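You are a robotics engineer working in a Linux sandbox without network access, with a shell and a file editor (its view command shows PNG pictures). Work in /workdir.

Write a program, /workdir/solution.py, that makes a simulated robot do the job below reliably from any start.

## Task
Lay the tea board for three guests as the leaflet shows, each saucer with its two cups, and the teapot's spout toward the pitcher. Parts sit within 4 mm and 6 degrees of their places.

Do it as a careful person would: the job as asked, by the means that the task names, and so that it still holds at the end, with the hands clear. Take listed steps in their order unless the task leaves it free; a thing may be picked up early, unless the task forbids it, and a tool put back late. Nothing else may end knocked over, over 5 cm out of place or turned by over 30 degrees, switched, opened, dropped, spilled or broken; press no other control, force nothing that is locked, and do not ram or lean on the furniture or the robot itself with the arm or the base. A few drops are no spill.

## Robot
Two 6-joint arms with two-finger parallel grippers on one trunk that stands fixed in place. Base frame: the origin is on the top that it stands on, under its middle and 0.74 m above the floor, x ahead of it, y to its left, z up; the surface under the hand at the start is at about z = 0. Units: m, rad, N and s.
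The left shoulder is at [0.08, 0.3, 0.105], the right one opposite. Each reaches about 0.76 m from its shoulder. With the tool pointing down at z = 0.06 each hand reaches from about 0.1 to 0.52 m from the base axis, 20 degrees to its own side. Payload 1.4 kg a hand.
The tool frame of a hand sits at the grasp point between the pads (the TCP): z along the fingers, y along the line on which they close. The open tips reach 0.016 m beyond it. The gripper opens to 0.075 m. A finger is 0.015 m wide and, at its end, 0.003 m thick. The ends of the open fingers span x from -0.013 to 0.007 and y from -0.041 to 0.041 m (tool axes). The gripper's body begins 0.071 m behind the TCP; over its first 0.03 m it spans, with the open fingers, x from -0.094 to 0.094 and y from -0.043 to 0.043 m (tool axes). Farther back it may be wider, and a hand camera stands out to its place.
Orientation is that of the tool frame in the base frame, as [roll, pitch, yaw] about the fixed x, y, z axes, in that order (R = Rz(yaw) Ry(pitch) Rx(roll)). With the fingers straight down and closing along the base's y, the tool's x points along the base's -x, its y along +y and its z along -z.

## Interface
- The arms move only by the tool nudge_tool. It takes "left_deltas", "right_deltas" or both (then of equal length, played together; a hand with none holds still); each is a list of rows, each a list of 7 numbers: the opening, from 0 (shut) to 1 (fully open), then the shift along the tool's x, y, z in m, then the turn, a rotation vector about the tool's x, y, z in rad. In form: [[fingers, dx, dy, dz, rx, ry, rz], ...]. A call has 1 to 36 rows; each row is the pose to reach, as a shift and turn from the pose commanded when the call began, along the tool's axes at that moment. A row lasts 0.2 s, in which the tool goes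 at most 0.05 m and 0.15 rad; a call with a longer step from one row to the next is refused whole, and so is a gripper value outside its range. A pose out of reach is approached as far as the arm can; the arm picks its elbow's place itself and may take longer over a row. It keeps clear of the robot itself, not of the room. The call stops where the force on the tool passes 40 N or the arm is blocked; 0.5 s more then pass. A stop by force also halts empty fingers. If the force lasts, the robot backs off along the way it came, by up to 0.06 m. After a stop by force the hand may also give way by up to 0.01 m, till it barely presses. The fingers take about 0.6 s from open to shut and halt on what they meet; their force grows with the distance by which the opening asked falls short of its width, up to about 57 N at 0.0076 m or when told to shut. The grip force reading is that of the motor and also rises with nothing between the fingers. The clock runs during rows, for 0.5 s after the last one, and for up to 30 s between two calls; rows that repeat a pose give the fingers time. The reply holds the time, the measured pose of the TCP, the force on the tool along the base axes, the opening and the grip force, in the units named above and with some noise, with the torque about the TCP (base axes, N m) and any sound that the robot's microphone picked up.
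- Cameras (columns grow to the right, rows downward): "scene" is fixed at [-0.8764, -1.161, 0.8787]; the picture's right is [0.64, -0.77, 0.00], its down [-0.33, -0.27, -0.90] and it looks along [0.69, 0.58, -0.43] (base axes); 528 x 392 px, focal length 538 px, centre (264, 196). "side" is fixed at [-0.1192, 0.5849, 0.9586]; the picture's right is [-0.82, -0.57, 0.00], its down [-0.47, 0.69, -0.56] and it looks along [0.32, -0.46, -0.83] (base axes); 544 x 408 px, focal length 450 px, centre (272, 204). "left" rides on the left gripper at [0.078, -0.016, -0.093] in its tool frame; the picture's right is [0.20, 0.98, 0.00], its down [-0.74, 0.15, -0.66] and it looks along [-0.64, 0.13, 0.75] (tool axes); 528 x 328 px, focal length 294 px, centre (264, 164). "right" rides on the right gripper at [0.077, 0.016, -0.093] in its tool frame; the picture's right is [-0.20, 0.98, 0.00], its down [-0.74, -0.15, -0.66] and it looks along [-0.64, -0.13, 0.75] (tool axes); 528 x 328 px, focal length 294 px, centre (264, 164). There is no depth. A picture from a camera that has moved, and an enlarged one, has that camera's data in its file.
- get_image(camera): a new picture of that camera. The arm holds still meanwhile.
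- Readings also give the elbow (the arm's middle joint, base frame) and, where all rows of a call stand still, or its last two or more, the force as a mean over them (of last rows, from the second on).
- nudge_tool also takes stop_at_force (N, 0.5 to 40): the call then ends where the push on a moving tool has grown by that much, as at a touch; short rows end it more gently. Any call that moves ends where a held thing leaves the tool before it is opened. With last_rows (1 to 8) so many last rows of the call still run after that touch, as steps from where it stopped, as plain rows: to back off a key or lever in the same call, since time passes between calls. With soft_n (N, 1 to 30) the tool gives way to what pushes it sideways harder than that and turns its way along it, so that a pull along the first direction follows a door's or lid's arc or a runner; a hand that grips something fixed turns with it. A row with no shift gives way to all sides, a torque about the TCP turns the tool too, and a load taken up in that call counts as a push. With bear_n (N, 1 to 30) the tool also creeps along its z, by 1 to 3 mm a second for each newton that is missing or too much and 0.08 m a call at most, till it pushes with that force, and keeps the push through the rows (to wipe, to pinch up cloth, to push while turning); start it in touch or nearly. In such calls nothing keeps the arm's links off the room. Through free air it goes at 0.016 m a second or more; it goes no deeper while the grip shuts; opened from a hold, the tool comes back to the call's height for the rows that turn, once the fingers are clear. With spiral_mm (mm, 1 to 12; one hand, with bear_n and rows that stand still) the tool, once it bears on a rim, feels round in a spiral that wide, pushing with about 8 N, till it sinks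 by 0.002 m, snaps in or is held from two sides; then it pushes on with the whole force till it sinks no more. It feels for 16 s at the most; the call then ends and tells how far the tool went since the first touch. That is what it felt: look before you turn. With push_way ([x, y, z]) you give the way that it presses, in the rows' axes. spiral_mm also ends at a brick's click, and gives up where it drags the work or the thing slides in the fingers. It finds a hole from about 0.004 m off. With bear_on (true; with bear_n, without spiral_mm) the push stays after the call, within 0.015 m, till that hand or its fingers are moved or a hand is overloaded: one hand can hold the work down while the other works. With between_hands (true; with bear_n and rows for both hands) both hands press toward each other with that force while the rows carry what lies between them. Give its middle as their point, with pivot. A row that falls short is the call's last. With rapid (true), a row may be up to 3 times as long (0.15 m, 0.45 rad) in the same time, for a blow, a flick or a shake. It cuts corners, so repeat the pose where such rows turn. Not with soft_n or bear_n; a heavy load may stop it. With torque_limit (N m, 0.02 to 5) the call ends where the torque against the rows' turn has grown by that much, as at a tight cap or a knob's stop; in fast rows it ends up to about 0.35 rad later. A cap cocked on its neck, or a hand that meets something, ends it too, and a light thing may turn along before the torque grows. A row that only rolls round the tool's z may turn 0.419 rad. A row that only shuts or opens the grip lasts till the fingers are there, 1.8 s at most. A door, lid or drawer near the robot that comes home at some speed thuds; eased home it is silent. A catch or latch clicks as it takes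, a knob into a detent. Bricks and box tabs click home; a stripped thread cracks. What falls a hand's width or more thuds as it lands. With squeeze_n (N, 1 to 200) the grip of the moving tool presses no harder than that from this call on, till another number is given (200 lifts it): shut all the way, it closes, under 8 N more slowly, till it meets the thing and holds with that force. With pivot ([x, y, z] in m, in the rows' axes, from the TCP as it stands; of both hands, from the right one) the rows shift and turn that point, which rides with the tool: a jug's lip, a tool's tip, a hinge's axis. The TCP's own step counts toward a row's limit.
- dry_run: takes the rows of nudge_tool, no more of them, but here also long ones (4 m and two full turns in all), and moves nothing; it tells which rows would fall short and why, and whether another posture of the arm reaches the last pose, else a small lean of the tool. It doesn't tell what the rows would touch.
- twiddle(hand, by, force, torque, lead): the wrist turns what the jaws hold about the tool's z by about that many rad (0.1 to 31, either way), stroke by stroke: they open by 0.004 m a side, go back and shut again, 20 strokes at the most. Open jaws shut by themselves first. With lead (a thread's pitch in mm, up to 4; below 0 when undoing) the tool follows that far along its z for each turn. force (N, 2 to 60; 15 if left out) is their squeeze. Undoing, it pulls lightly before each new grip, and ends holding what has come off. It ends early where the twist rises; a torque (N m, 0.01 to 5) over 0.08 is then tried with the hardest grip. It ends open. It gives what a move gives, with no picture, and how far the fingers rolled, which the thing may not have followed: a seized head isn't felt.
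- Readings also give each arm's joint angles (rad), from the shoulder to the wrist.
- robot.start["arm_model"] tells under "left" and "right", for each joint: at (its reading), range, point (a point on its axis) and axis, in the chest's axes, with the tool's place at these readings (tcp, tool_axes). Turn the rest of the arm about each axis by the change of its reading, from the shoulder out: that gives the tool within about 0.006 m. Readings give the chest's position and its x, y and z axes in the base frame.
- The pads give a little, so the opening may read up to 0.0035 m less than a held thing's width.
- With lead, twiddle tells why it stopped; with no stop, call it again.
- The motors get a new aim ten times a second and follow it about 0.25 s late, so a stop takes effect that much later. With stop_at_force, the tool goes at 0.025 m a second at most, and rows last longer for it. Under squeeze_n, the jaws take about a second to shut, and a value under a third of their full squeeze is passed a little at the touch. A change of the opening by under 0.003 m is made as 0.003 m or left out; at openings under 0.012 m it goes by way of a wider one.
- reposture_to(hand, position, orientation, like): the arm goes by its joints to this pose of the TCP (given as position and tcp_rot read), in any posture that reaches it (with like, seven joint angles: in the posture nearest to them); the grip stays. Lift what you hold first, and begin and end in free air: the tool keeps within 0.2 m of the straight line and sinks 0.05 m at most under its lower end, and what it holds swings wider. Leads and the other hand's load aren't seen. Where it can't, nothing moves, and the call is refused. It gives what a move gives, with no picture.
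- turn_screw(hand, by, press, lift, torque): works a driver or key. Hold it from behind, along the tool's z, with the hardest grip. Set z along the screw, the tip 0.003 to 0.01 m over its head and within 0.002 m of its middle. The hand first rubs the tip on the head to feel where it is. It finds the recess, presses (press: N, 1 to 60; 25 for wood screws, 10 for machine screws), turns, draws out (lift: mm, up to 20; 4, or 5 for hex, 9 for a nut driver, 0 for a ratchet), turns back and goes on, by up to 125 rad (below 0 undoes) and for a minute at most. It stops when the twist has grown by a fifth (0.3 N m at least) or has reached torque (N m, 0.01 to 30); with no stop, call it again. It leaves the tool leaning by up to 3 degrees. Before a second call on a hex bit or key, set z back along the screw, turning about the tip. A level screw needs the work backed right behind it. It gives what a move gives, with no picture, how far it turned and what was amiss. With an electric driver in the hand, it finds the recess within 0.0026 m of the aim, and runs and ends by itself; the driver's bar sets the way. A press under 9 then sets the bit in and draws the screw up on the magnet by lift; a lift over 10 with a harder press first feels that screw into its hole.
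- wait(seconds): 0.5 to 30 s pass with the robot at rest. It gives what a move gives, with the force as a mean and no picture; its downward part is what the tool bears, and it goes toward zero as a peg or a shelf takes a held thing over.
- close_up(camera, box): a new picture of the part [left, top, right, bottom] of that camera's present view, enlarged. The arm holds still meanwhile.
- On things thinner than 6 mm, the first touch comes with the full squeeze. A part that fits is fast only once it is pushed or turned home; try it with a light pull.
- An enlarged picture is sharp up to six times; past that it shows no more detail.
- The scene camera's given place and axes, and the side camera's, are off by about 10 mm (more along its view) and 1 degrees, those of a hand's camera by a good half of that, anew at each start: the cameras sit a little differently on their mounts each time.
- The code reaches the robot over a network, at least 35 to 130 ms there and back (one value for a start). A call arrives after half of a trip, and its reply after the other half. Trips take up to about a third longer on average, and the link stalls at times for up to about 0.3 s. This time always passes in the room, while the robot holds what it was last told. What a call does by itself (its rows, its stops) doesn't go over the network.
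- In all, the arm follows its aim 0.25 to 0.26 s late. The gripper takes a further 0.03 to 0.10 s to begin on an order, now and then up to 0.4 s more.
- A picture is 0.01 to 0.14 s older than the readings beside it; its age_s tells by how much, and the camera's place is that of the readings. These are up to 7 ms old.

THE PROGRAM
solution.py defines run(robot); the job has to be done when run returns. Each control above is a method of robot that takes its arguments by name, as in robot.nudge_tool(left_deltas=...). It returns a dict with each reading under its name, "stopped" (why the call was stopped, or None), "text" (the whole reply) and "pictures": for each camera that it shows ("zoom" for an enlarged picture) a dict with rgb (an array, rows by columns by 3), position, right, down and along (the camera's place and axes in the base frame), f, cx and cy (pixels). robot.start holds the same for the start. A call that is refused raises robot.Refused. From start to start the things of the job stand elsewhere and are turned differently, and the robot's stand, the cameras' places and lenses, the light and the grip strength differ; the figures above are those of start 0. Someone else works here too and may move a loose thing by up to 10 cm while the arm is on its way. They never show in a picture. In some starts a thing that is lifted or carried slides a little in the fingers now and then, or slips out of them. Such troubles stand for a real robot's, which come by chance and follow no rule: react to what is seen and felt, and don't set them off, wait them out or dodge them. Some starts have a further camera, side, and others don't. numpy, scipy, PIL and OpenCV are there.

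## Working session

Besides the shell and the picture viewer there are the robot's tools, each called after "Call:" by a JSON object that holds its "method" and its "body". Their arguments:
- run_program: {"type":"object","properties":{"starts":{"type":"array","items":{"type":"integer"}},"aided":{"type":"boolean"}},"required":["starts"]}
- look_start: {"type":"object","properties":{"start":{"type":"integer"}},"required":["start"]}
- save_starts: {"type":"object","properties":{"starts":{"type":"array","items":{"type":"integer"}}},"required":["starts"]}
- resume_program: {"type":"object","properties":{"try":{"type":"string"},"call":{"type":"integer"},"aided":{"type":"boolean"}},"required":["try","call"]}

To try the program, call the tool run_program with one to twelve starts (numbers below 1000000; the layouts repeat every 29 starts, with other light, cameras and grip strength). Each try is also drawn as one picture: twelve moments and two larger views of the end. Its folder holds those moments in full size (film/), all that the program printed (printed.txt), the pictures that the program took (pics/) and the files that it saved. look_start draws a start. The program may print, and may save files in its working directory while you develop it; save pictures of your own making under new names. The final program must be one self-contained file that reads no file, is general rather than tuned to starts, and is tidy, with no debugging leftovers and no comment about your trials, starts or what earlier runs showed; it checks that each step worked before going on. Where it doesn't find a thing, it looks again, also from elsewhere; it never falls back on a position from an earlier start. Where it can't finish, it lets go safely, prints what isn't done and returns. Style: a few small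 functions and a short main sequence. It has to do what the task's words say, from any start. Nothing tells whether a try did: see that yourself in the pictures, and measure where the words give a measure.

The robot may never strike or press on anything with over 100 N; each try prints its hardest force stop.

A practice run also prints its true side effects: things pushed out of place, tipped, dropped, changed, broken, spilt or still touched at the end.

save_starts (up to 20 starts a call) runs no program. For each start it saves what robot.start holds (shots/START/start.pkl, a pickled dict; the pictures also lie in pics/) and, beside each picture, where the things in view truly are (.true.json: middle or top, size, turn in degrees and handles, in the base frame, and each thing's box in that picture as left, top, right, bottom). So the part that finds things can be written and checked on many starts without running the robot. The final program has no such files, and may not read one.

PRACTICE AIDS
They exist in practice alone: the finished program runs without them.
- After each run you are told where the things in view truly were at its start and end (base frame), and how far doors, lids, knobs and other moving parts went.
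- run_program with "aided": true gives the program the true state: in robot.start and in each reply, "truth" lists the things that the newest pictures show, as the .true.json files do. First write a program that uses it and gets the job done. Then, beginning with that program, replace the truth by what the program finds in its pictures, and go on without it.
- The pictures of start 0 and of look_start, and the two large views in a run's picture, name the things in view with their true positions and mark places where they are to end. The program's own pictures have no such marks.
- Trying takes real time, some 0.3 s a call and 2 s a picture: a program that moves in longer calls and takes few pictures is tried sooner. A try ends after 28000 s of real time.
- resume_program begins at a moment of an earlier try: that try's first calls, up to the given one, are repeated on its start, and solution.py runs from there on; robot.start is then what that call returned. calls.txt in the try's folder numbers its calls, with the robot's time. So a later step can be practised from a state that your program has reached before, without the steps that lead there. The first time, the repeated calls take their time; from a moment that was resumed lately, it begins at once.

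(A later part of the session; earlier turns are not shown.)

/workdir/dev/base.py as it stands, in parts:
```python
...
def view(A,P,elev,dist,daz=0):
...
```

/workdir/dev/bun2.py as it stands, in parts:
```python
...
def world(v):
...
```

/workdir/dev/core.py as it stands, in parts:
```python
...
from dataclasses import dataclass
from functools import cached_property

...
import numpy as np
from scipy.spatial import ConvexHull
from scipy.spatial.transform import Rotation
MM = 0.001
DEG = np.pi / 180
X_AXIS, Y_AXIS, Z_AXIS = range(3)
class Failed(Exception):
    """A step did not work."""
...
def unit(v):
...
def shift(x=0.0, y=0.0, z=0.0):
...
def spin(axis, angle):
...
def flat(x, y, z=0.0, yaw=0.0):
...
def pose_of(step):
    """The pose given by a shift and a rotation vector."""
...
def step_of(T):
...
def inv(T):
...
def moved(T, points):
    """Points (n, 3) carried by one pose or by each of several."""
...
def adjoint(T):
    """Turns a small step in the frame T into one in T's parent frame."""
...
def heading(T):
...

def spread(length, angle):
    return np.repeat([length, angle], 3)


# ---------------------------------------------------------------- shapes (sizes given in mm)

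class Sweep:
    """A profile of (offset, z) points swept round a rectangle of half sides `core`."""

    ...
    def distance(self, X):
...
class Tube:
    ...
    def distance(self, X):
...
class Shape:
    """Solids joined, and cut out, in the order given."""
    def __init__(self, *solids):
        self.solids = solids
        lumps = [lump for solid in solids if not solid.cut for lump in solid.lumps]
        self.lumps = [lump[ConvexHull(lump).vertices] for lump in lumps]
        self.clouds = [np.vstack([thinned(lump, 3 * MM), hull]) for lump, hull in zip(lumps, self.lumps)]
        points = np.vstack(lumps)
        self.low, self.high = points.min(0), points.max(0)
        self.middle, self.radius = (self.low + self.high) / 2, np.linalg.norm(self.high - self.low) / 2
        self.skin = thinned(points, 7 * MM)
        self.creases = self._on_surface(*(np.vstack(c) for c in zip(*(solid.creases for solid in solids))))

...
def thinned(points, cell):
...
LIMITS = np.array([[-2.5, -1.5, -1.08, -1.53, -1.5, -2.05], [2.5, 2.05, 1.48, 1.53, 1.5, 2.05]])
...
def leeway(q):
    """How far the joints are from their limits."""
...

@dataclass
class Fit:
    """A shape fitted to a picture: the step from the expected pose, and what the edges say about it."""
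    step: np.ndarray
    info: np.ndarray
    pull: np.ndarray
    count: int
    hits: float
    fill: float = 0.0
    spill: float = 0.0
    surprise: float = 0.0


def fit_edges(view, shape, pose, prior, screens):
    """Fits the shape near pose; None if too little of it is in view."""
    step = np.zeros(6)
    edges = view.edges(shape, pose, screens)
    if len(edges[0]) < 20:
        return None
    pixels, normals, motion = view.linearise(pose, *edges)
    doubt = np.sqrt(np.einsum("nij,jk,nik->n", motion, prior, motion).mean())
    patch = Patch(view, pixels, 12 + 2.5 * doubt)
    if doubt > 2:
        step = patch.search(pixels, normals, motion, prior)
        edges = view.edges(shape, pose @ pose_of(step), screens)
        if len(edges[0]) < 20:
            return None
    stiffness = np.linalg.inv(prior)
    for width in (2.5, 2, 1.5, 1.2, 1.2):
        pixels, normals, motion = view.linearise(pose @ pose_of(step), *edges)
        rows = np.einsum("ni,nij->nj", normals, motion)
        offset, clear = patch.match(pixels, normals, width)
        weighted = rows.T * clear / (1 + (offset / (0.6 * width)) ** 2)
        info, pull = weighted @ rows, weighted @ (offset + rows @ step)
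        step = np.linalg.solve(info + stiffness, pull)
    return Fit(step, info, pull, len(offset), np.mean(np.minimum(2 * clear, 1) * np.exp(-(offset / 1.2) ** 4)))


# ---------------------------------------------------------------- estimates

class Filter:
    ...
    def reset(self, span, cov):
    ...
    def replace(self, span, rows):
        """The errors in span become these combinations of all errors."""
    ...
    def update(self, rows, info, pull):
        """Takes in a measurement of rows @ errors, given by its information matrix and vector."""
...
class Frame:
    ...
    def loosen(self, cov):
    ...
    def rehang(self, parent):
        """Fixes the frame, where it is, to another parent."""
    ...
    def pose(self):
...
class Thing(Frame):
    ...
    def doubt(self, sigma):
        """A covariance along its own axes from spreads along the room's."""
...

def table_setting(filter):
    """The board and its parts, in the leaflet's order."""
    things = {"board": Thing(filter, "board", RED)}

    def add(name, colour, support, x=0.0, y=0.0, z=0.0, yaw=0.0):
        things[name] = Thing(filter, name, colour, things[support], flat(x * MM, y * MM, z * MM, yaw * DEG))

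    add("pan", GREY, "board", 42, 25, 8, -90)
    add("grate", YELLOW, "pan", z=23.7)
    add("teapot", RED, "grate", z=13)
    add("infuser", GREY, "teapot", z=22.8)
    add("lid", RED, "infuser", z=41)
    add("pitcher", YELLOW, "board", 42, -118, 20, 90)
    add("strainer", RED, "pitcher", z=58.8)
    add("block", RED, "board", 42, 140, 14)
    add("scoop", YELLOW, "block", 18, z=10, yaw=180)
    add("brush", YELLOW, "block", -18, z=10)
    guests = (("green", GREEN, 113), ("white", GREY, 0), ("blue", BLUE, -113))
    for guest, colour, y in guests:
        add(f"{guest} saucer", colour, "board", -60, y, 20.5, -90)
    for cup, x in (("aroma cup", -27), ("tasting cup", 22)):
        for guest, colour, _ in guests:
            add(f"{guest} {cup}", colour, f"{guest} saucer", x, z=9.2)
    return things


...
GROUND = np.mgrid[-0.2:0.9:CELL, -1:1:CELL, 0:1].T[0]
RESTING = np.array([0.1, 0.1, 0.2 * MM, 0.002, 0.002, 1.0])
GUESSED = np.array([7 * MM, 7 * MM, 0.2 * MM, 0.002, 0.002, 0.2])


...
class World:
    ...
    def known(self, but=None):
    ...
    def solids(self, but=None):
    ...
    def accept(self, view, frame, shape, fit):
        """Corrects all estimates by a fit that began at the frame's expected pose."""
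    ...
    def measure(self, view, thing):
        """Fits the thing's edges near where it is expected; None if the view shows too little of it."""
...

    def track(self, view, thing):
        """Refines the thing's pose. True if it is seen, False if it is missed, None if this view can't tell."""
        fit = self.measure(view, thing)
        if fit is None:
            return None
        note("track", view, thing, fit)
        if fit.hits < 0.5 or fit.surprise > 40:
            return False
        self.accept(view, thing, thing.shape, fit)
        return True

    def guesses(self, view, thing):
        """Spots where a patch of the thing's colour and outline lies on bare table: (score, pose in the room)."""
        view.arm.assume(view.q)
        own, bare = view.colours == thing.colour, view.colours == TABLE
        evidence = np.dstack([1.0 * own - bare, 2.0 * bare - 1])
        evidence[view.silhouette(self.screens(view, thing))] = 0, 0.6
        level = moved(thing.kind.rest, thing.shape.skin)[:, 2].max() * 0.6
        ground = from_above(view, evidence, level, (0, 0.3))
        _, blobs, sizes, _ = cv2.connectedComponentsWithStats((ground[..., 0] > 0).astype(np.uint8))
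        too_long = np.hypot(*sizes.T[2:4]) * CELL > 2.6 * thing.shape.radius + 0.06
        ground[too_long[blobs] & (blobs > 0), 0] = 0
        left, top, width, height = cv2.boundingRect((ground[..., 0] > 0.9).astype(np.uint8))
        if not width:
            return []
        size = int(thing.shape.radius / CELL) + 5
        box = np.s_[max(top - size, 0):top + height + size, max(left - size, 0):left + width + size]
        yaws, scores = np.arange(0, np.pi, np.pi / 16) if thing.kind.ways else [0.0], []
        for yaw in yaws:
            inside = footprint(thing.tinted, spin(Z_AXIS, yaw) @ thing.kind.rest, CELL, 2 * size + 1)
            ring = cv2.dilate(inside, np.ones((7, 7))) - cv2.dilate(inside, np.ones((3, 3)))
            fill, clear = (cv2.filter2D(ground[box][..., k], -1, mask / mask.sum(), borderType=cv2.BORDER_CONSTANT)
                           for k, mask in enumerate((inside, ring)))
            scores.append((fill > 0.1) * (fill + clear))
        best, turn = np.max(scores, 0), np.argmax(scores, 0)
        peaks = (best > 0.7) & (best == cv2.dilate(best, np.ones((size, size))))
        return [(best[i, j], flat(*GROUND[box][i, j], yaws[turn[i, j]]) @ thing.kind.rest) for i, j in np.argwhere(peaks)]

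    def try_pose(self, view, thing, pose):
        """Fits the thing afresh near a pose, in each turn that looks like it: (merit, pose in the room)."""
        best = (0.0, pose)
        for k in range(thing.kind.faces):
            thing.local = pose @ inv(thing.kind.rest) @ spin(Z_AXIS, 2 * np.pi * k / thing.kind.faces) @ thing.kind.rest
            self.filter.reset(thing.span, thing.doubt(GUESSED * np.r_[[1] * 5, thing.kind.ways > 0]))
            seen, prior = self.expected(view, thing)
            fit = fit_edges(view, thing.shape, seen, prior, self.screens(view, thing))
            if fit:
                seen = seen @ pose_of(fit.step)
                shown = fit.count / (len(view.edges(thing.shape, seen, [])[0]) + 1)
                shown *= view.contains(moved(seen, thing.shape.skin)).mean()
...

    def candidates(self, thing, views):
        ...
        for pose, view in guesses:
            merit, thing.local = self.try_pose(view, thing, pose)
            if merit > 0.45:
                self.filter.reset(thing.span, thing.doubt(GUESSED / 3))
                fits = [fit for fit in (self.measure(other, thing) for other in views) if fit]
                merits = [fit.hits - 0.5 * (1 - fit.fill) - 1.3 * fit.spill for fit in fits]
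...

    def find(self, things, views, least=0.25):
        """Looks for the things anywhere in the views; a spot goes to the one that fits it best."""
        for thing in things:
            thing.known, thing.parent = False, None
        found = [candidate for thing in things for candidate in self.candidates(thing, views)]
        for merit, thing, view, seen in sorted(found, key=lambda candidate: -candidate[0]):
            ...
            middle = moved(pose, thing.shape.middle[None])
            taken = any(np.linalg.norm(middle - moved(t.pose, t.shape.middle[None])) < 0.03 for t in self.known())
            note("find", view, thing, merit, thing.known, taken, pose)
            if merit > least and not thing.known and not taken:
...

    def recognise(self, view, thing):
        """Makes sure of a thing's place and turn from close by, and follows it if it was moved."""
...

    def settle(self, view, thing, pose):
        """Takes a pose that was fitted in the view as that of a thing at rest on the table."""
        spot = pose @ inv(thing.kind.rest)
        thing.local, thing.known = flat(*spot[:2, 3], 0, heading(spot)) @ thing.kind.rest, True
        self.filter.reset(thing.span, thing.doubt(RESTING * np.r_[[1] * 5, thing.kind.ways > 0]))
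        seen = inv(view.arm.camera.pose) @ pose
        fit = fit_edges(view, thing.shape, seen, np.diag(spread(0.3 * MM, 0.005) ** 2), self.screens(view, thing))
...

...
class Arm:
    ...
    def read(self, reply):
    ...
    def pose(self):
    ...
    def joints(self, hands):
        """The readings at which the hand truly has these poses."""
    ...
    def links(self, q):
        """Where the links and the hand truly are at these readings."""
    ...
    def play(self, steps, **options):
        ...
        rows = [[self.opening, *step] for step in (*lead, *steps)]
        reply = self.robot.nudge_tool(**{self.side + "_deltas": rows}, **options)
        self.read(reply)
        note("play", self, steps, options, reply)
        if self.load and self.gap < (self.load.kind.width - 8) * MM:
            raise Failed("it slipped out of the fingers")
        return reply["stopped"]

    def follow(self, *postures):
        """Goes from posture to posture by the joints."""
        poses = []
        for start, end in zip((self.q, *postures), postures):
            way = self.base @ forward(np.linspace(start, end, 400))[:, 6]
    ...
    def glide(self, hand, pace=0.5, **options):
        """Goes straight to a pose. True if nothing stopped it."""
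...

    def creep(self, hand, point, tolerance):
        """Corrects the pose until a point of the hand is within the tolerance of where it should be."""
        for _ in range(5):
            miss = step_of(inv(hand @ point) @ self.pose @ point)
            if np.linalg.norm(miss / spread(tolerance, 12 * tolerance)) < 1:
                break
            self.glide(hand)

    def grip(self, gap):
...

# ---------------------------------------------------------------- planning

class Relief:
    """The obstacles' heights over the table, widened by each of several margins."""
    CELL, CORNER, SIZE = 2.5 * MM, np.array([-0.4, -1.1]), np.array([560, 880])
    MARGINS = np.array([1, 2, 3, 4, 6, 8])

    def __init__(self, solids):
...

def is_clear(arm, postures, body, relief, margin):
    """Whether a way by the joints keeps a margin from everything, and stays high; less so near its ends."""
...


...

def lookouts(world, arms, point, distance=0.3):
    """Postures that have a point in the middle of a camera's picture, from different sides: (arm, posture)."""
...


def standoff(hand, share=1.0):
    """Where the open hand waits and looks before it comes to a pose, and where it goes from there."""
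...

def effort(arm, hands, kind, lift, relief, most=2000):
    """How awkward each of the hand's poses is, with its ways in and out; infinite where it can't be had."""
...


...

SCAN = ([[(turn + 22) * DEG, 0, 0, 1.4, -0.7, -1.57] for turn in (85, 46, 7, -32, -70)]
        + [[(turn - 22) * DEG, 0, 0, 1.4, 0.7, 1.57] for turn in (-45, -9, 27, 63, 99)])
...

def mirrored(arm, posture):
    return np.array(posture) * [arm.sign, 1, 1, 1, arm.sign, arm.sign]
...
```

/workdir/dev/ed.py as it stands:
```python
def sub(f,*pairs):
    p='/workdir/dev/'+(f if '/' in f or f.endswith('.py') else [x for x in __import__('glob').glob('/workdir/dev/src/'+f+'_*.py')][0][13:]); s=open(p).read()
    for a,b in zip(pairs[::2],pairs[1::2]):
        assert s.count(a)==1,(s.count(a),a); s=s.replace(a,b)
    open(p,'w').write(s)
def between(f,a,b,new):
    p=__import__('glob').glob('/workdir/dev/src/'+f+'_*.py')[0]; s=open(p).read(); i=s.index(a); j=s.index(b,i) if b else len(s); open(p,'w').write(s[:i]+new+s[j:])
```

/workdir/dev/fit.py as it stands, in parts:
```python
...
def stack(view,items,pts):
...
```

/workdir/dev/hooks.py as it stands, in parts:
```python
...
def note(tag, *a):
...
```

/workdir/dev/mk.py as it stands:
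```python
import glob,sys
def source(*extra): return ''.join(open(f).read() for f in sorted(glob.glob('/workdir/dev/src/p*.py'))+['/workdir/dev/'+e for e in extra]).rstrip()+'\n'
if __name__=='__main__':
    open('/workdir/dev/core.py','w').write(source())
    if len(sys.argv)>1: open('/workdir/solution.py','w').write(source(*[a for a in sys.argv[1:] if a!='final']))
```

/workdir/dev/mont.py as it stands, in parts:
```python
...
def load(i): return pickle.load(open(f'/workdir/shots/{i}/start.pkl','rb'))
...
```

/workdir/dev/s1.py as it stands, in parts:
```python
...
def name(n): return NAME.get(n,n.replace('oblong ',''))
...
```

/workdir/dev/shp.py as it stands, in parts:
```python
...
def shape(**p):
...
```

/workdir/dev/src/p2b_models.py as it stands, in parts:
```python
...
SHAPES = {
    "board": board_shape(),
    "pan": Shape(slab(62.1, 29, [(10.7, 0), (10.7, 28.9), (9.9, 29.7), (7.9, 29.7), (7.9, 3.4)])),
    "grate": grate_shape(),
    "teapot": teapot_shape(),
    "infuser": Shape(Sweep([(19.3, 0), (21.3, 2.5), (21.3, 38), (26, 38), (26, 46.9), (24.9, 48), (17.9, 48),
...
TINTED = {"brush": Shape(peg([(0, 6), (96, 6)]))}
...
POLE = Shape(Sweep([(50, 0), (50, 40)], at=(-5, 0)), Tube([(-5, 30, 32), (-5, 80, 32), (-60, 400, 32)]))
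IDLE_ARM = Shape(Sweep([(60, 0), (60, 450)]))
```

```bash
cd /workdir/dev; cp -r src src_ctx5; cat > e1.py <<'EOF'
from ed import *
between('p6','@dataclass\nclass Kind:','def table_setting', '''@dataclass
class Kind:
    """How a part is held and seated (mm), and what looks alike in it."""
    width: float = 0      # between the fingers
    tips: float = 0       # height of the fingertips as it rests on the table
    depth: float = 0      # how far it sinks into its seat
    drop: float = 0       # how far above its seat it is let go
    slides: tuple = (0,)  # where along its length it can be taken, best place first
    lean: float = 0       # by how many degrees the fingers may be out of level as they take it
    sides: int = 24       # from how many sides it can be taken
    ways: int = 1         # in how many turns it looks and fits alike; 0 for any
    faces: int = 1        # how many turns can be mistaken for one another
    stick: float = 0      # for what rests lying: how far its middle is from its foot
    hollows: tuple = ()   # where fingertips can drag it: (along its length, height)

    @cached_property
    def rest(self):
        """Its pose when it rests on the table at the origin."""
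        return shift(z=6 * MM) @ spin(Y_AXIS, -np.pi / 2) @ shift(z=-self.stick * MM) if self.stick else np.eye(4)

    @cached_property
    def turns(self):
        """The turns that can be mistaken for one another, along its own axes."""
        return inv(self.rest) @ spin(Z_AXIS, np.linspace(0, 2 * np.pi, self.faces, endpoint=False)) @ self.rest

    @property
    def open_gap(self):
        return min((self.width + (11 if self.stick else 16)) * MM, FULL_GAP)

    @property
    def free_gap(self):
        return min((self.width + (24 if self.stick else 14)) * MM, FULL_GAP)

    def grips(self, leans=(0,)):
        """The hand's poses on it and their drawbacks. Those in one column hold it alike."""
        tilt, turn = np.arange(-45, 71, 5) * DEG, np.linspace(0, 2 * np.pi, self.sides, endpoint=False)[:, None]
        slide, lean = np.reshape(self.slides, (-1, 1, 1)) * MM, np.reshape(leans, (-1, 1, 1, 1, 1)) * self.lean * DEG
        height = np.maximum(self.tips * MM, 1.8 * MM + (self.open_gap / 2 + 3 * MM) * np.abs(np.sin(lean)))
        height = height + 5 * MM * np.cos(tilt) + 6 * MM * np.abs(np.sin(tilt))
        grips = flat(slide, 0, height, turn) @ spin(X_AXIS, lean) @ spin(Y_AXIS, np.pi - tilt) @ inv(PINCH)
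        alike = spin(Z_AXIS, np.linspace(0, 2 * np.pi, self.ways or 1, endpoint=False)[:, None, None, None])
        grips = alike @ inv(self.rest) @ grips
        drawback = np.broadcast_to(10 * np.abs(slide - slide[0]) + 4 * np.abs(lean), grips.shape[:-2])
        rows = len(leans) * (self.ways or self.sides)
        return grips.reshape(rows, -1, 4, 4), drawback.reshape(rows, -1)

    def presses(self):
        """The poses of a shut hand whose tips are just over the floor of a hollow."""
        turn, lean, tilt = np.mgrid[0:360:15, -30:31:15, -30:61:10].reshape(3, -1, 1) * DEG
        x, floor = np.reshape(self.hollows, (-1, 2)).T * MM
        height = floor + 1 * MM + 5.5 * MM * np.abs(np.sin(tilt)) + 2.6 * MM * np.abs(np.sin(lean))
        presses = flat(x, 0, height, turn) @ spin(X_AXIS, lean) @ spin(Y_AXIS, np.pi - tilt) @ inv(TIP)
        return (inv(self.rest) @ presses).reshape(-1, 4, 4)


FULL_GAP = 0.075
PINCH, TIP = shift(z=9 * MM), shift(0.6 * MM, 0, 13.9 * MM)
KINDS = {
    "board": Kind(faces=2),
    "pan": Kind(58, 19.5, 17, slides=(0, 25), lean=6, sides=2, ways=2, hollows=((0, 3.4),)),
    "grate": Kind(58, 7.5, 6, slides=(0, 25), lean=5, sides=2, ways=2, hollows=((0, 13),)),
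    "teapot": Kind(52, 51.5, 4.5, faces=6),
    "infuser": Kind(52, 39.5, 38, ways=0),
    "lid": Kind(14, 20, 7, ways=0),
    "pitcher": Kind(57, 52, 5, faces=10),
    "strainer": Kind(58, 9, 7, ways=0, hollows=((0, 3.3),)),
    "block": Kind(30, 35, 11, slides=(0, 16), lean=14, sides=2, ways=2),
    "scoop": Kind(12, 1.8, 40, 22, slides=(24, 7), lean=16, sides=2, faces=2, stick=69, hollows=((0, 12),)),
    "brush": Kind(12, 1.8, 40, 22, slides=(3, -14), lean=16, sides=2, ways=4, faces=2, stick=48, hollows=((0, 12),)),
    "saucer": Kind(50, 6.5, 4.5, slides=(0, -22, 22), lean=5, sides=2, faces=2, hollows=((22, 9.2), (-27, 9.2))),
    "aroma cup": Kind(31, 32, 5, lean=24, ways=0),
    "tasting cup": Kind(46, 20, 5, ways=0, hollows=((0, 7),)),
}
IN_FINGERS = np.array([1.2 * MM, 0.5 * MM, 1.2 * MM, 1.2 * DEG, 2.5 * DEG, 1.2 * DEG])
ON_TABLE = np.array([1.2 * MM, 1.2 * MM, 0, 0, 0, 2.5 * DEG])
ON_SEAT = spread(1 * MM, 1.2 * DEG)
BEDDED = np.array([1 * MM, 1 * MM, 0.3 * MM, 0.4 * DEG, 0.4 * DEG, np.inf])


class Thing(Frame):
    """A part with its pose, and the seat on another part where it belongs."""

    def __init__(self, filter, name, colour, support=None, seat=None):
        super().__init__(filter, np.eye(4), np.zeros(6))
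        self.name, self.colour, self.support, self.seat = name, colour, support, seat
        model = next(key for key in SHAPES if name.endswith(key))
        self.shape, self.tinted, self.kind = SHAPES[model], TINTED.get(model, SHAPES[model]), KINDS[model]
        self.known, self.placed, self.held, self.seen_at = False, False, False, None

    @property
    def target(self):
        return self.support.pose @ self.seat

    @property
    def middle(self):
        return moved(self.pose, self.shape.middle[None])[0]

    @property
    def way_up(self):
        """How far it has to rise to be clear of what it stands on or in."""
        return 0.015 + (self.parent is not None) * self.kind.depth * MM

    def is_seated(self, allowance=1.0):
        miss = np.abs(step_of(inv(self.target) @ self.pose))
        lifted = miss[2] + miss[3:5] @ self.shape.foot[::-1]
        errors = np.hypot(*miss[:2]), lifted, np.hypot(*miss[3:5]), miss[5] * (self.kind.ways > 0)
        return self.known and (errors < allowance * spread(2.8 * MM, 3.5 * DEG)[1:5]).all()

    def play(self):
        """The covariance of a small chance shift, as far as what bears it lets it go."""
        if self.held:
            return about(inv(self.local) @ PINCH, IN_FINGERS)
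        if self.parent:
            return about(np.eye(4), ON_SEAT)
        return about(inv(self.kind.rest), ON_TABLE * np.r_[[1] * 5, self.kind.ways > 0])

    def turn(self, turn):
        """Takes it to be turned another way."""
        self.local = self.local @ turn
        self.filter.replace(self.span, adjoint(inv(turn)) @ np.eye(len(self.filter.cov))[self.span])

    def hold(self, hand, level, grip):
        """Fixes it to a hand that has taken it near the grip `level`, which is like `grip`, and has squared it."""
        miss = step_of(inv(self.pose @ level @ PINCH) @ hand.pose @ PINCH) * [1, 0, 1, 0, 1, 0]
        self.parent, self.local = hand, PINCH @ inv(grip @ PINCH @ pose_of(miss))
        self.held, self.placed = True, False
        self.filter.reset(self.span, self.play())

    def release(self, support):
        """Leaves it on its support, or else on the table."""
        self.rehang(support)
        self.held = False
        if support:
            self.local = self.local @ shift(z=-self.kind.drop * MM)
            self.loosen(self.play() * (4 if self.kind.drop else 1))
        else:
            self.rest_at(self.pose, ON_TABLE)

    def rest_at(self, pose, sigma):
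        """Takes it to rest on the table, near a pose."""
        spot = pose @ inv(self.kind.rest)
        self.parent, self.local = None, flat(*spot[:2, 3], 0, heading(spot)) @ self.kind.rest
        sigma = sigma * np.r_[[1] * 5, self.kind.ways > 0] + spread(0.2 * MM, 0.002)
        self.filter.reset(self.span, about(inv(self.kind.rest), sigma))

    def bed(self):
        """Takes in that it lies on its seat."""
        self.placed, info = True, np.diag(BEDDED ** -2)
        miss = step_of(inv(self.local) @ self.seat @ spin(Z_AXIS, heading(inv(self.seat) @ self.local)))
        self.filter.update(np.eye(len(self.filter.cov))[self.span], info, info @ miss)

    def lose(self):
        self.rehang(None)
        self.seen_at, self.known, self.placed, self.held = self.pose, False, False, False


''')
sub('p1','''def spread(length, angle):
    return np.repeat([length, angle], 3)
''','''def spread(length, angle):
    return np.repeat([length, angle], 3)


def about(T, sigma):
    """The covariance of small steps that have these spreads in the frame T."""
    return adjoint(T) * np.square(sigma) @ adjoint(T).T
''')
sub('p2','''        self.skin = thinned(points, 7 * MM)
''','''        self.skin, self.foot = thinned(points, 7 * MM), np.abs(points[points[:, 2] < self.low[2] + MM, :2]).max(0)
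''')
sub('p6','''RESTING = np.array([0.1, 0.1, 0.2 * MM, 0.002, 0.002, 1.0])
GUESSED = np.array([7 * MM, 7 * MM, 0.2 * MM, 0.002, 0.002, 0.2])
''','''ANYWHERE = np.array([0.1, 0.1, 0, 0, 0, 1.0])
GUESSED = np.array([7 * MM, 7 * MM, 0, 0, 0, 0.2])
ASTRAY = np.diag(spread(2.5 * MM, 0.5 * DEG) ** 2)
''')
between('p6','    def track(self','    def guesses(', '''    def suppose(self, view, thing, turn, shifts):
        """Allows that the thing is turned another way, or that it and the hand are off by some chance shifts."""
        thing.turn(turn)
        thing.loosen(thing.play() * shifts ** 2)
        view.arm.hand.loosen(ASTRAY * (shifts > 0 and not thing.held))

    def track(self, view, thing, anew=False):
        """Refines the thing's pose; anew, also which way it faces. True if it is seen, False if it is missed."""
        first = self.measure(view, thing)
        if first is None:
            return None
        same, *others = thing.kind.turns
        trials = [(turn, 5) for turn in others if anew]
        if first.count > 60 and (anew or first.hits < 0.8 or first.surprise > 15):
            trials += [(same, 2.5), (same, 6)]
        best = first.hits - first.surprise / 300, first, same, 0
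        for trial in trials:
            cov, local = self.filter.cov.copy(), thing.local
            self.suppose(view, thing, *trial)
            fit = self.measure(view, thing)
            self.filter.cov, thing.local = cov, local
            if fit and fit.hits > 0.6:
                merit = fit.hits * min(1, 1.3 * fit.count / first.count) - fit.surprise / 300 - 0.01 - 0.007 * trial[1]
                best = max(best, (merit, fit, *trial), key=lambda option: option[0])
        _, fit, *trial = best
        note("track", view, thing, fit, first, trial)
        if fit.hits < 0.5 or fit.surprise > 40:
            return False if first.count > 60 else None
        self.suppose(view, thing, *trial)
        self.accept(view, thing, thing.shape, fit)
        return True

''')
sub('p6','''        for k in range(thing.kind.faces):
            thing.local = pose @ inv(thing.kind.rest) @ spin(Z_AXIS, 2 * np.pi * k / thing.kind.faces) @ thing.kind.rest
            self.filter.reset(thing.span, thing.doubt(GUESSED * np.r_[[1] * 5, thing.kind.ways > 0]))
''','''        for turn in thing.kind.turns:
            thing.rest_at(pose @ turn, GUESSED)
''','''            merit, thing.local = self.try_pose(view, thing, pose)
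            if merit > 0.45:
                self.filter.reset(thing.span, thing.doubt(GUESSED / 3))
''','''            merit, pose = self.try_pose(view, thing, pose)
            if merit > 0.45:
                thing.rest_at(pose, GUESSED / 3)
''','''        for thing in things:
            thing.known, thing.parent = False, None
''','','''            taken = any(np.linalg.norm(middle - moved(t.pose, t.shape.middle[None])) < 0.03 for t in self.known())
''','''            taken = any(np.linalg.norm(middle - other.middle) < 0.03 for other in self.known())
''','''        spot = pose @ inv(thing.kind.rest)
        thing.local, thing.known = flat(*spot[:2, 3], 0, heading(spot)) @ thing.kind.rest, True
        self.filter.reset(thing.span, thing.doubt(RESTING * np.r_[[1] * 5, thing.kind.ways > 0]))
''','''        thing.rest_at(pose, ANYWHERE)
        thing.known = True
''')
between('p6','    def recognise(self','    def settle(', '''    def find_on_seat(self, view, thing):
        """Looks whether a lost thing is on its seat or near it."""
        thing.parent, thing.local = thing.support, thing.seat
        self.filter.reset(thing.span, thing.play() * 9)
        fit = self.measure(view, thing)
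        thing.known = bool(fit and fit.hits > 0.7 and fit.fill > 0.3 and self.track(view, thing, anew=True))

''')
sub('p7','''        reply = self.robot.nudge_tool(**{self.side + "_deltas": rows}, **options)
        self.read(reply)
        note("play", self, steps, options, reply)
        if self.load and self.gap < (self.load.kind.width - 8) * MM:
            raise Failed("it slipped out of the fingers")
''','''        try:
            reply = self.robot.nudge_tool(**{self.side + "_deltas": rows}, **options)
        except self.robot.Refused as refusal:
            raise Failed(f"a move was refused: {refusal}")
        self.read(reply)
        note("play", self, steps, options, reply)
        if self.load and (self.gap < (self.load.kind.width - 8) * MM or "left the tool" in str(reply["stopped"])):
            self.load.lose()
            self.load = None
            raise Failed("it slipped out of the fingers")
''','''    def creep(self, hand, point, tolerance):
        """Corrects the pose until a point of the hand is within the tolerance of where it should be."""
        for _ in range(5):
            miss = step_of(inv(hand @ point) @ self.pose @ point)
            if np.linalg.norm(miss / spread(tolerance, 12 * tolerance)) < 1:
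                break
            self.glide(hand)
''','''    def miss(self, hand, point):
        """How far a point of the hand is from where a pose would have it, along the room's axes."""
        back = shift(*-(hand @ point)[:3, 3])
        return step_of(back @ self.pose @ inv(back @ hand))

    def creep(self, hand, point, tolerances, tries):
        """Corrects the pose until a point of the hand is where it should be. True if it gets there."""
        for left in range(tries, -1, -1):
            if np.linalg.norm(self.miss(hand, point) / tolerances) < 1:
                return True
            if left:
                self.glide(hand)
        return False
''')
between('p8','def is_clear(','def lookouts(','''def ways_out(arm, posture):
    """Postures above a posture, and above and nearer to the arm's foot."""
    hand = arm.links(posture)[6]
    inward = arm.base[:2, 3] - hand[:2, 3]
    inward -= unit(inward) * min(np.linalg.norm(inward), 0.3)
    up = np.maximum(np.arange(0.1, 0.33, 0.04) - hand[2, 3], 0.02)
    hands = [shift(*share * inward, up) @ hand for share in (0, 0.25, 1)] + [standoff(hand)[None]]
    folded = [[posture[0], -0.2, -0.2, 1.4, 0, posture[5]]]
    return np.clip(np.vstack([arm.joints(np.vstack(hands)), folded]), LIMITS[0] + 0.03, LIMITS[1] - 0.03)


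def plan_route(world, arm, goal):
    """Postures that lead the arm and its load over everything to the goal posture."""
    other = (IDLE_ARM, shift(0.06, -0.3 * arm.sign) @ spin(Z_AXIS, -arm.sign * PARK[0]))
    relief, body = Relief(world.solids(but=arm.load) + [other]), arm.body(max(arm.gap, arm.opening * FULL_GAP))
    if arm.load:
        body = np.vstack([body, moved(arm.load.local, arm.load.shape.skin)])
    postures = np.vstack([arm.q, goal, ways_out(arm, arm.q), ways_out(arm, goal)])
    hands = arm.links(postures)[:, 6, :3, 3]
    lengths = 0.15 + np.abs(postures - postures[:, None]).max(-1) + 2 * np.linalg.norm(hands - hands[:, None], axis=-1)

    @cache
    def is_clear(i, j, margin):
        """Whether a leg keeps a margin from everything, and stays high; less so near the route's ends."""
        q = np.linspace(postures[i], postures[j], int(np.abs(postures[i] - postures[j]).max() / 0.04) + 4)
        cloud, away = arm.cloud(q, body), arm.links(q)[:, 6, :3, 3] - hands[:2, None]
        margins = np.minimum(0.3 * np.linalg.norm(away, axis=-1).min(0), margin)
        floor = np.minimum(2 * np.linalg.norm(away[..., :2], axis=-1).min(0), 0.065 + margin) - 3 * MM
        roomy = relief.room(cloud, margins[:, None, None]) >= margins - 2 * MM
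        return (roomy & (cloud[..., 2].min(1) > floor)).all()

    for margin in (0.02, 0.012, 0.006):
        open_legs = lengths.copy()
        while (onward := dijkstra(open_legs, indices=1, return_predecessors=True)[1])[0] >= 0:
            route = [0]
            while route[-1] != 1 and is_clear(*sorted((route[-1], onward[route[-1]])), margin):
                route.append(onward[route[-1]])
            i, j = route[-1], onward[route[-1]]
            if i == 1:
                note("route", arm, route, margin)
                return postures[route[1:]]
            open_legs[i, j] = open_legs[j, i] = np.inf
    raise Failed("there is no clear way")


''')
sub('p1','from functools import cached_property','from functools import cache, cached_property','from scipy.spatial import','from scipy.sparse.csgraph import dijkstra\nfrom scipy.spatial import')
sub('p2b','IDLE_ARM = Shape(Sweep([(60, 0), (60, 450)]))','IDLE_ARM = Shape(Sweep([(70, 0), (70, 450)], core=(170, 0), at=(160, 0)))')
sub('p8','''# ---------------------------------------------------------------- planning
''','''# ---------------------------------------------------------------- planning

SCAN = ([[(turn + 22) * DEG, 0, 0, 1.4, -0.7, -1.57] for turn in (85, 46, 7, -32, -70)]
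        + [[(turn - 22) * DEG, 0, 0, 1.4, 0.7, 1.57] for turn in (-45, -9, 27, 63, 99)])
PARK = SCAN[-1]

''')
between('p8','def effort(',None,'''def effort(arm, hands, gap, lift, relief, most=2000):
    """How awkward each of the hand's poses is, with its ways in and out; infinite where it can't be had."""
    ways = np.stack([hands, standoff(hands, 0.4), standoff(hands), shift(z=lift) @ hands]).reshape(4, -1, 4, 4)
    near = np.flatnonzero(leeway(arm.joints(ways[0])) > 0.005)
    postures = arm.joints(ways[:, near])
    slack = leeway(postures).min(0)
    strain = 0.02 / np.maximum(slack, 1e-9) + 0.4 * np.arccos(-ways[0, near, 2, 2].clip(-1, 1)) ** 2
    cost, body = np.full(ways.shape[1], np.inf), arm.body(gap)
    for k in np.argsort(strain)[:min(most, np.sum(slack > 0.005))]:
        room = relief.room(arm.cloud(postures[:3, k], body), 0.5 * MM).min()
        cost[near[k]] = strain[k] + 2.5 * MM / room if room else np.inf
    return cost.reshape(hands.shape[:-2])


@dataclass
class Move:
    """An arm takes a thing at `pick` and sets it down, held at `grip`, on its seat or else at `spot`."""
    cost: float
    arm: Arm
    pick: np.ndarray
    level: np.ndarray
    grip: np.ndarray
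    spot: np.ndarray = None


def best_move(arm, picks, first, grips, last, spot=None):
    """The easiest move, from the efforts of the grips at both of its ends."""
    costs = first.min(0) + last.min(0)
    k = costs.argmin()
    i, j = first[:, k].argmin(), last[:, k].argmin()
    return Move(costs[k], arm, picks[i, k], grips[i % len(grips), k], grips[j, k], spot)


def room_at(thing, poses, relief):
    """How far the thing would be from everything else at each of these poses."""
    return relief.room(moved(poses, thinned(thing.shape.skin, 12 * MM)) * [1, 1, 0], -0.1 * MM)


def free_spots(thing, relief):
    """Poses, in random order, in which the thing can be set down on bare table."""
    x, y, yaw = np.random.default_rng(0).uniform([0.12, -0.38, 0], [0.52, 0.38, 2 * np.pi], (3000, 3)).T
    spots = flat(x, y, 0, yaw) @ thing.kind.rest
    return spots[room_at(thing, spots, relief) > 0.014]


def plan_move(world, arms, thing, aside=False):
    """The move that takes the thing to its seat or, failing that, to a spot from where one does."""
    kind, others = thing.kind, world.solids(but=thing)
    relief, around = Relief(others), Relief(others + [(thing.shape, thing.pose)])
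    grips, _ = kind.grips()
    picks, drawbacks = kind.grips((0, -0.5, 0.5, -1, 1) if kind.lean else (0,))
    here = {arm: effort(arm, thing.pose @ picks, kind.open_gap, thing.way_up, around) + drawbacks for arm in arms}
    there = {arm: effort(arm, shift(z=kind.drop * MM) @ thing.target @ grips, kind.free_gap,
                         (kind.depth - kind.drop + 15) * MM, relief) for arm in arms}
    best = min((best_move(arm, picks, here[arm], grips, there[arm]) for arm in arms), key=lambda move: move.cost)
    best.cost = np.inf if aside else best.cost

    def leg(spot, ends):
        """The easiest move between a spot and the place where the grips have the efforts `ends`."""
        moves = []
        for arm in arms:
            some = np.argsort(ends[arm].min(0))[:min(12, np.isfinite(ends[arm].min(0)).sum())]
            costs = effort(arm, spot @ grips[:, some], kind.free_gap, 0.02, relief, most=6)
            if np.isfinite(costs).any():
                moves.append(best_move(arm, picks[:, some], ends[arm][:, some], grips[:, some], costs, spot))
        return min(moves, key=lambda move: move.cost, default=None)

    least = sum(min(costs.min() for costs in ends.values()) for ends in (here, there)) + 1.6
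    for spot in free_spots(thing, relief)[:400] if best.cost > least else []:
        second = leg(spot, there)
        first = second and second.cost + 1 < best.cost and leg(spot, here)
        if first and first.cost + second.cost + 0.6 < best.cost:
            best, first.cost = first, first.cost + second.cost + 0.6
        if best.cost < least + 0.3:
            break
    note("plan", thing, here, there, best)
    return best


def plan_drag(world, arms, thing):
    """How shut fingertips, pressed onto a thing, drag it to where it is easily taken: (arm, press, way)."""
    kind, relief = thing.kind, Relief(world.solids(but=thing))
    presses, grips = kind.presses(), kind.grips()[0]
    presses = presses[thing.shape.distance(moved(presses, thinned(arms[0].body(0), 4 * MM))).min(-1) > 0]
    best, at_start = (np.inf,), {arm: effort(arm, thing.pose @ presses, 0, 0.02, relief) for arm in arms}
    for turn, far in product(np.arange(0, 360, 20) * DEG, (0.03, 0.06, 0.09)):
        way = shift(*np.outer([np.cos(turn), np.sin(turn)], np.linspace(0, far, 5))) @ thing.pose
        room = room_at(thing, way, relief)
        if room.min() < min(room[0], 0.005) or room[-1] < 0.007 or way[-1, 0, 3] < 0.12:
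            continue
        taking = min(effort(arm, way[-1] @ grips, kind.open_gap, 0.02, relief, most=60).min() for arm in arms)
        for arm in arms:
            some = np.argsort(at_start[arm])[:20]
            costs = np.max([at_start[arm][some], *effort(arm, way[[2, 4], None] @ presses[some], 0, 0.02, relief)], 0)
            option = costs.min() + taking + 3 * far, arm, presses[some[costs.argmin()]], way[-1] @ inv(way[0])
            best = min(best, option, key=lambda option: option[0])
    note("drag", thing, best)
    if best[0] == np.inf:
        raise Failed("no hand can take it to its place")
    return best[1:]


''')
sub('p1','from functools import cache, cached_property\n','from functools import cache, cached_property\nfrom itertools import product\n')
between('p9','SCAN = (','def mirrored','')
EOF
python e1.py; python mk.py; cat s1.py; cat mont.py | head -20
```

```text
import sys,time,pickle,core; from core import *; from data import scan; from mont import load,mont,Image
np.set_printoptions(precision=2,suppress=True,linewidth=190)
NOTES=[]; core.note=lambda *a: NOTES.append(a)
NAME={'drip pan':'pan','bamboo grate':'grate','clay teapot':'teapot','teapot infuser':'infuser','clay lid':'lid','sharing pitcher':'pitcher','copper strainer':'strainer','tool block':'block','bamboo scoop':'scoop','pot brush':'brush'}
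def name(n): return NAME.get(n,n.replace('oblong ',''))
def overlay(W,view,scale=1.5,items=None):
    view.arm.assume(view.q); im=cv2.resize((255*(view.rgb/255)**0.7).astype('u1'),None,fx=scale,fy=scale,interpolation=cv2.INTER_CUBIC)
    for t in items or W.known():
        T=inv(view.arm.camera.pose)@t.pose
        if not view.contains(moved(T,t.shape.skin)).any(): continue
        for u in (view.pixels(moved(T,view.edges(t.shape,T,W.screens(view,t))[0]))+.5)*scale-.5: cv2.circle(im,(int(u[0]*16),int(u[1]*16)),8,(0,255,255),-1,cv2.LINE_AA,4)
    return im
def setup(i):
    L,truth=scan(i); st=load(i); robot=type('R',(),dict(start=st)); W=World(); arms={h:Arm(robot,W.filter,h) for h in('left','right')}
    first=[View(A,st['pictures'][h]) for h,A in arms.items()]; V=[]
    for tag,h,rd,gap,pic in L[:21]:
        A=arms[h]; A.q=inverse(inv(A.base)@rd); A.gap=gap; V.append(View(A,pic))
    for A in arms.values(): A.table_hue=table_hue([v for v in V[:20] if v.arm is A])
    return W,arms,first,V,truth
def errors(W,truth):
    P=[];Q=[];out={}
    for t in truth:
        th=W.things[name(t['name'])]
        if th.known: P.append(moved(th.pose,th.shape.middle[None])[0][:2]); Q.append(t['centre'][:2]); out[th.name]=(th,t)
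    P,Q=np.array(P),np.array(Q); k=np.linalg.norm(P-Q,axis=1)<0.03; a,b=P[k]-P[k].mean(0),Q[k]-Q[k].mean(0)
    ang=np.arctan2(np.sum(a[:,0]*b[:,1]-a[:,1]*b[:,0]),np.sum(a*b)); R=spin(2,ang)[:2,:2]; E=np.linalg.norm((P-P[k].mean(0))@R.T+Q[k].mean(0)-Q,axis=1)*1e3
    bad=[]
    for e,(th,t) in zip(E,out.values()):
        y=(heading(th.pose@inv(th.kind.rest))+ang)/DEG-t['yaw']+(90 if th.kind.stick else 0)+(90 if th.name=='block' else 0); per=180 if th.kind.ways==2 else 360; y=(y+per/2)%per-per/2
        if th.kind.ways==0 or th.name=='pitcher': y=0
        if e>4.5 or abs(y)>4: bad.append(f'{th.name}:{e:.0f}mm,{y:.0f}deg')
    return np.median(E).round(1),bad,[n for n,t in W.things.items() if not t.known]
def study(W,first,V):
    for v in first: W.check_fingers(v)
    W.find([W.things['board']],V)
    W.find_leaflet(V)
    for least in (0.55,0.25): W.find([t for t in W.things.values() if not t.known],V,least)
if __name__=='__main__':
    for i in map(int,sys.argv[1:]):
        t0=time.time(); NOTES.clear(); W,arms,first,V,truth=setup(i); study(W,first,V[:20])
        print(i,round(time.time()-t0),'s',*errors(W,truth),'fingers',[round(float(n[3].hits),2) for n in NOTES if n[0]=='finger'],flush=True)
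        weak=[]
        mid=lambda n: moved(n[6],n[2].shape.middle[None])
        for t in W.known():
            F=[n for n in NOTES if n[0]=='find' and n[2] is t]; b=[n for n in F if not n[4] and not n[5]][-1]; near=lambda n: np.linalg.norm(mid(n)-mid(b))<0.035
            riv=max([n[3] for n in F if not near(n) and not n[5]]+[0]); oth=max([(n[3],n[2].name) for n in NOTES if n[0]=='find' and n[2] is not t and near(n) and not n[4]]+[(0,'')])
            if b[3]<0.42 or b[3]-riv<0.2 or b[3]-oth[0]<0.15: weak.append(f'{t.name}:{b[3]:.2f}/{riv:.2f}/{oth[0]:.2f}{oth[1]}')
        print('   ',*weak,flush=True); pickle.dump({**{n:t.pose for n,t in W.things.items() if t.known},'leaflet':W.fixtures[-1][1],**{h:(A.foot.local,A.chain.errors,A.camera.local) for h,A in arms.items()}},open(f'poses/{i}.pkl','wb'))
        if len(sys.argv)==2:
            Image.fromarray(mont([overlay(W,V[k],1.2) for k in(2,3,6,7,12,13,16,17,20)],3)).save('a.png')
import pickle, numpy as np, cv2, sys
from PIL import Image
def load(i): return pickle.load(open(f'/workdir/shots/{i}/start.pkl','rb'))
def mont(ims, cols, w=None):
    h=max(i.shape[0] for i in ims); w=max(i.shape[1] for i in ims)
    rows=(len(ims)+cols-1)//cols
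    M=np.zeros((rows*h,cols*w,3),np.uint8)
    for k,i in enumerate(ims):
        r,c=divmod(k,cols); M[r*h:r*h+i.shape[0],c*w:c*w+i.shape[1]]=i
    return M
if __name__=='__main__':
    for i in range(29):
        s=load(i)
        print(i,{c:(p['rgb'].shape[:2],p['f'],list(np.round(p['position'],2))) for c,p in s['pictures'].items()}, s['left_position'], s['right_position'])
    for k in range(0,29,9):
        Image.fromarray(mont([load(i)['pictures']['scene']['rgb'] for i in range(k,min(29,k+9))],3)).save(f'/workdir/dev/scene{k}.png')
```

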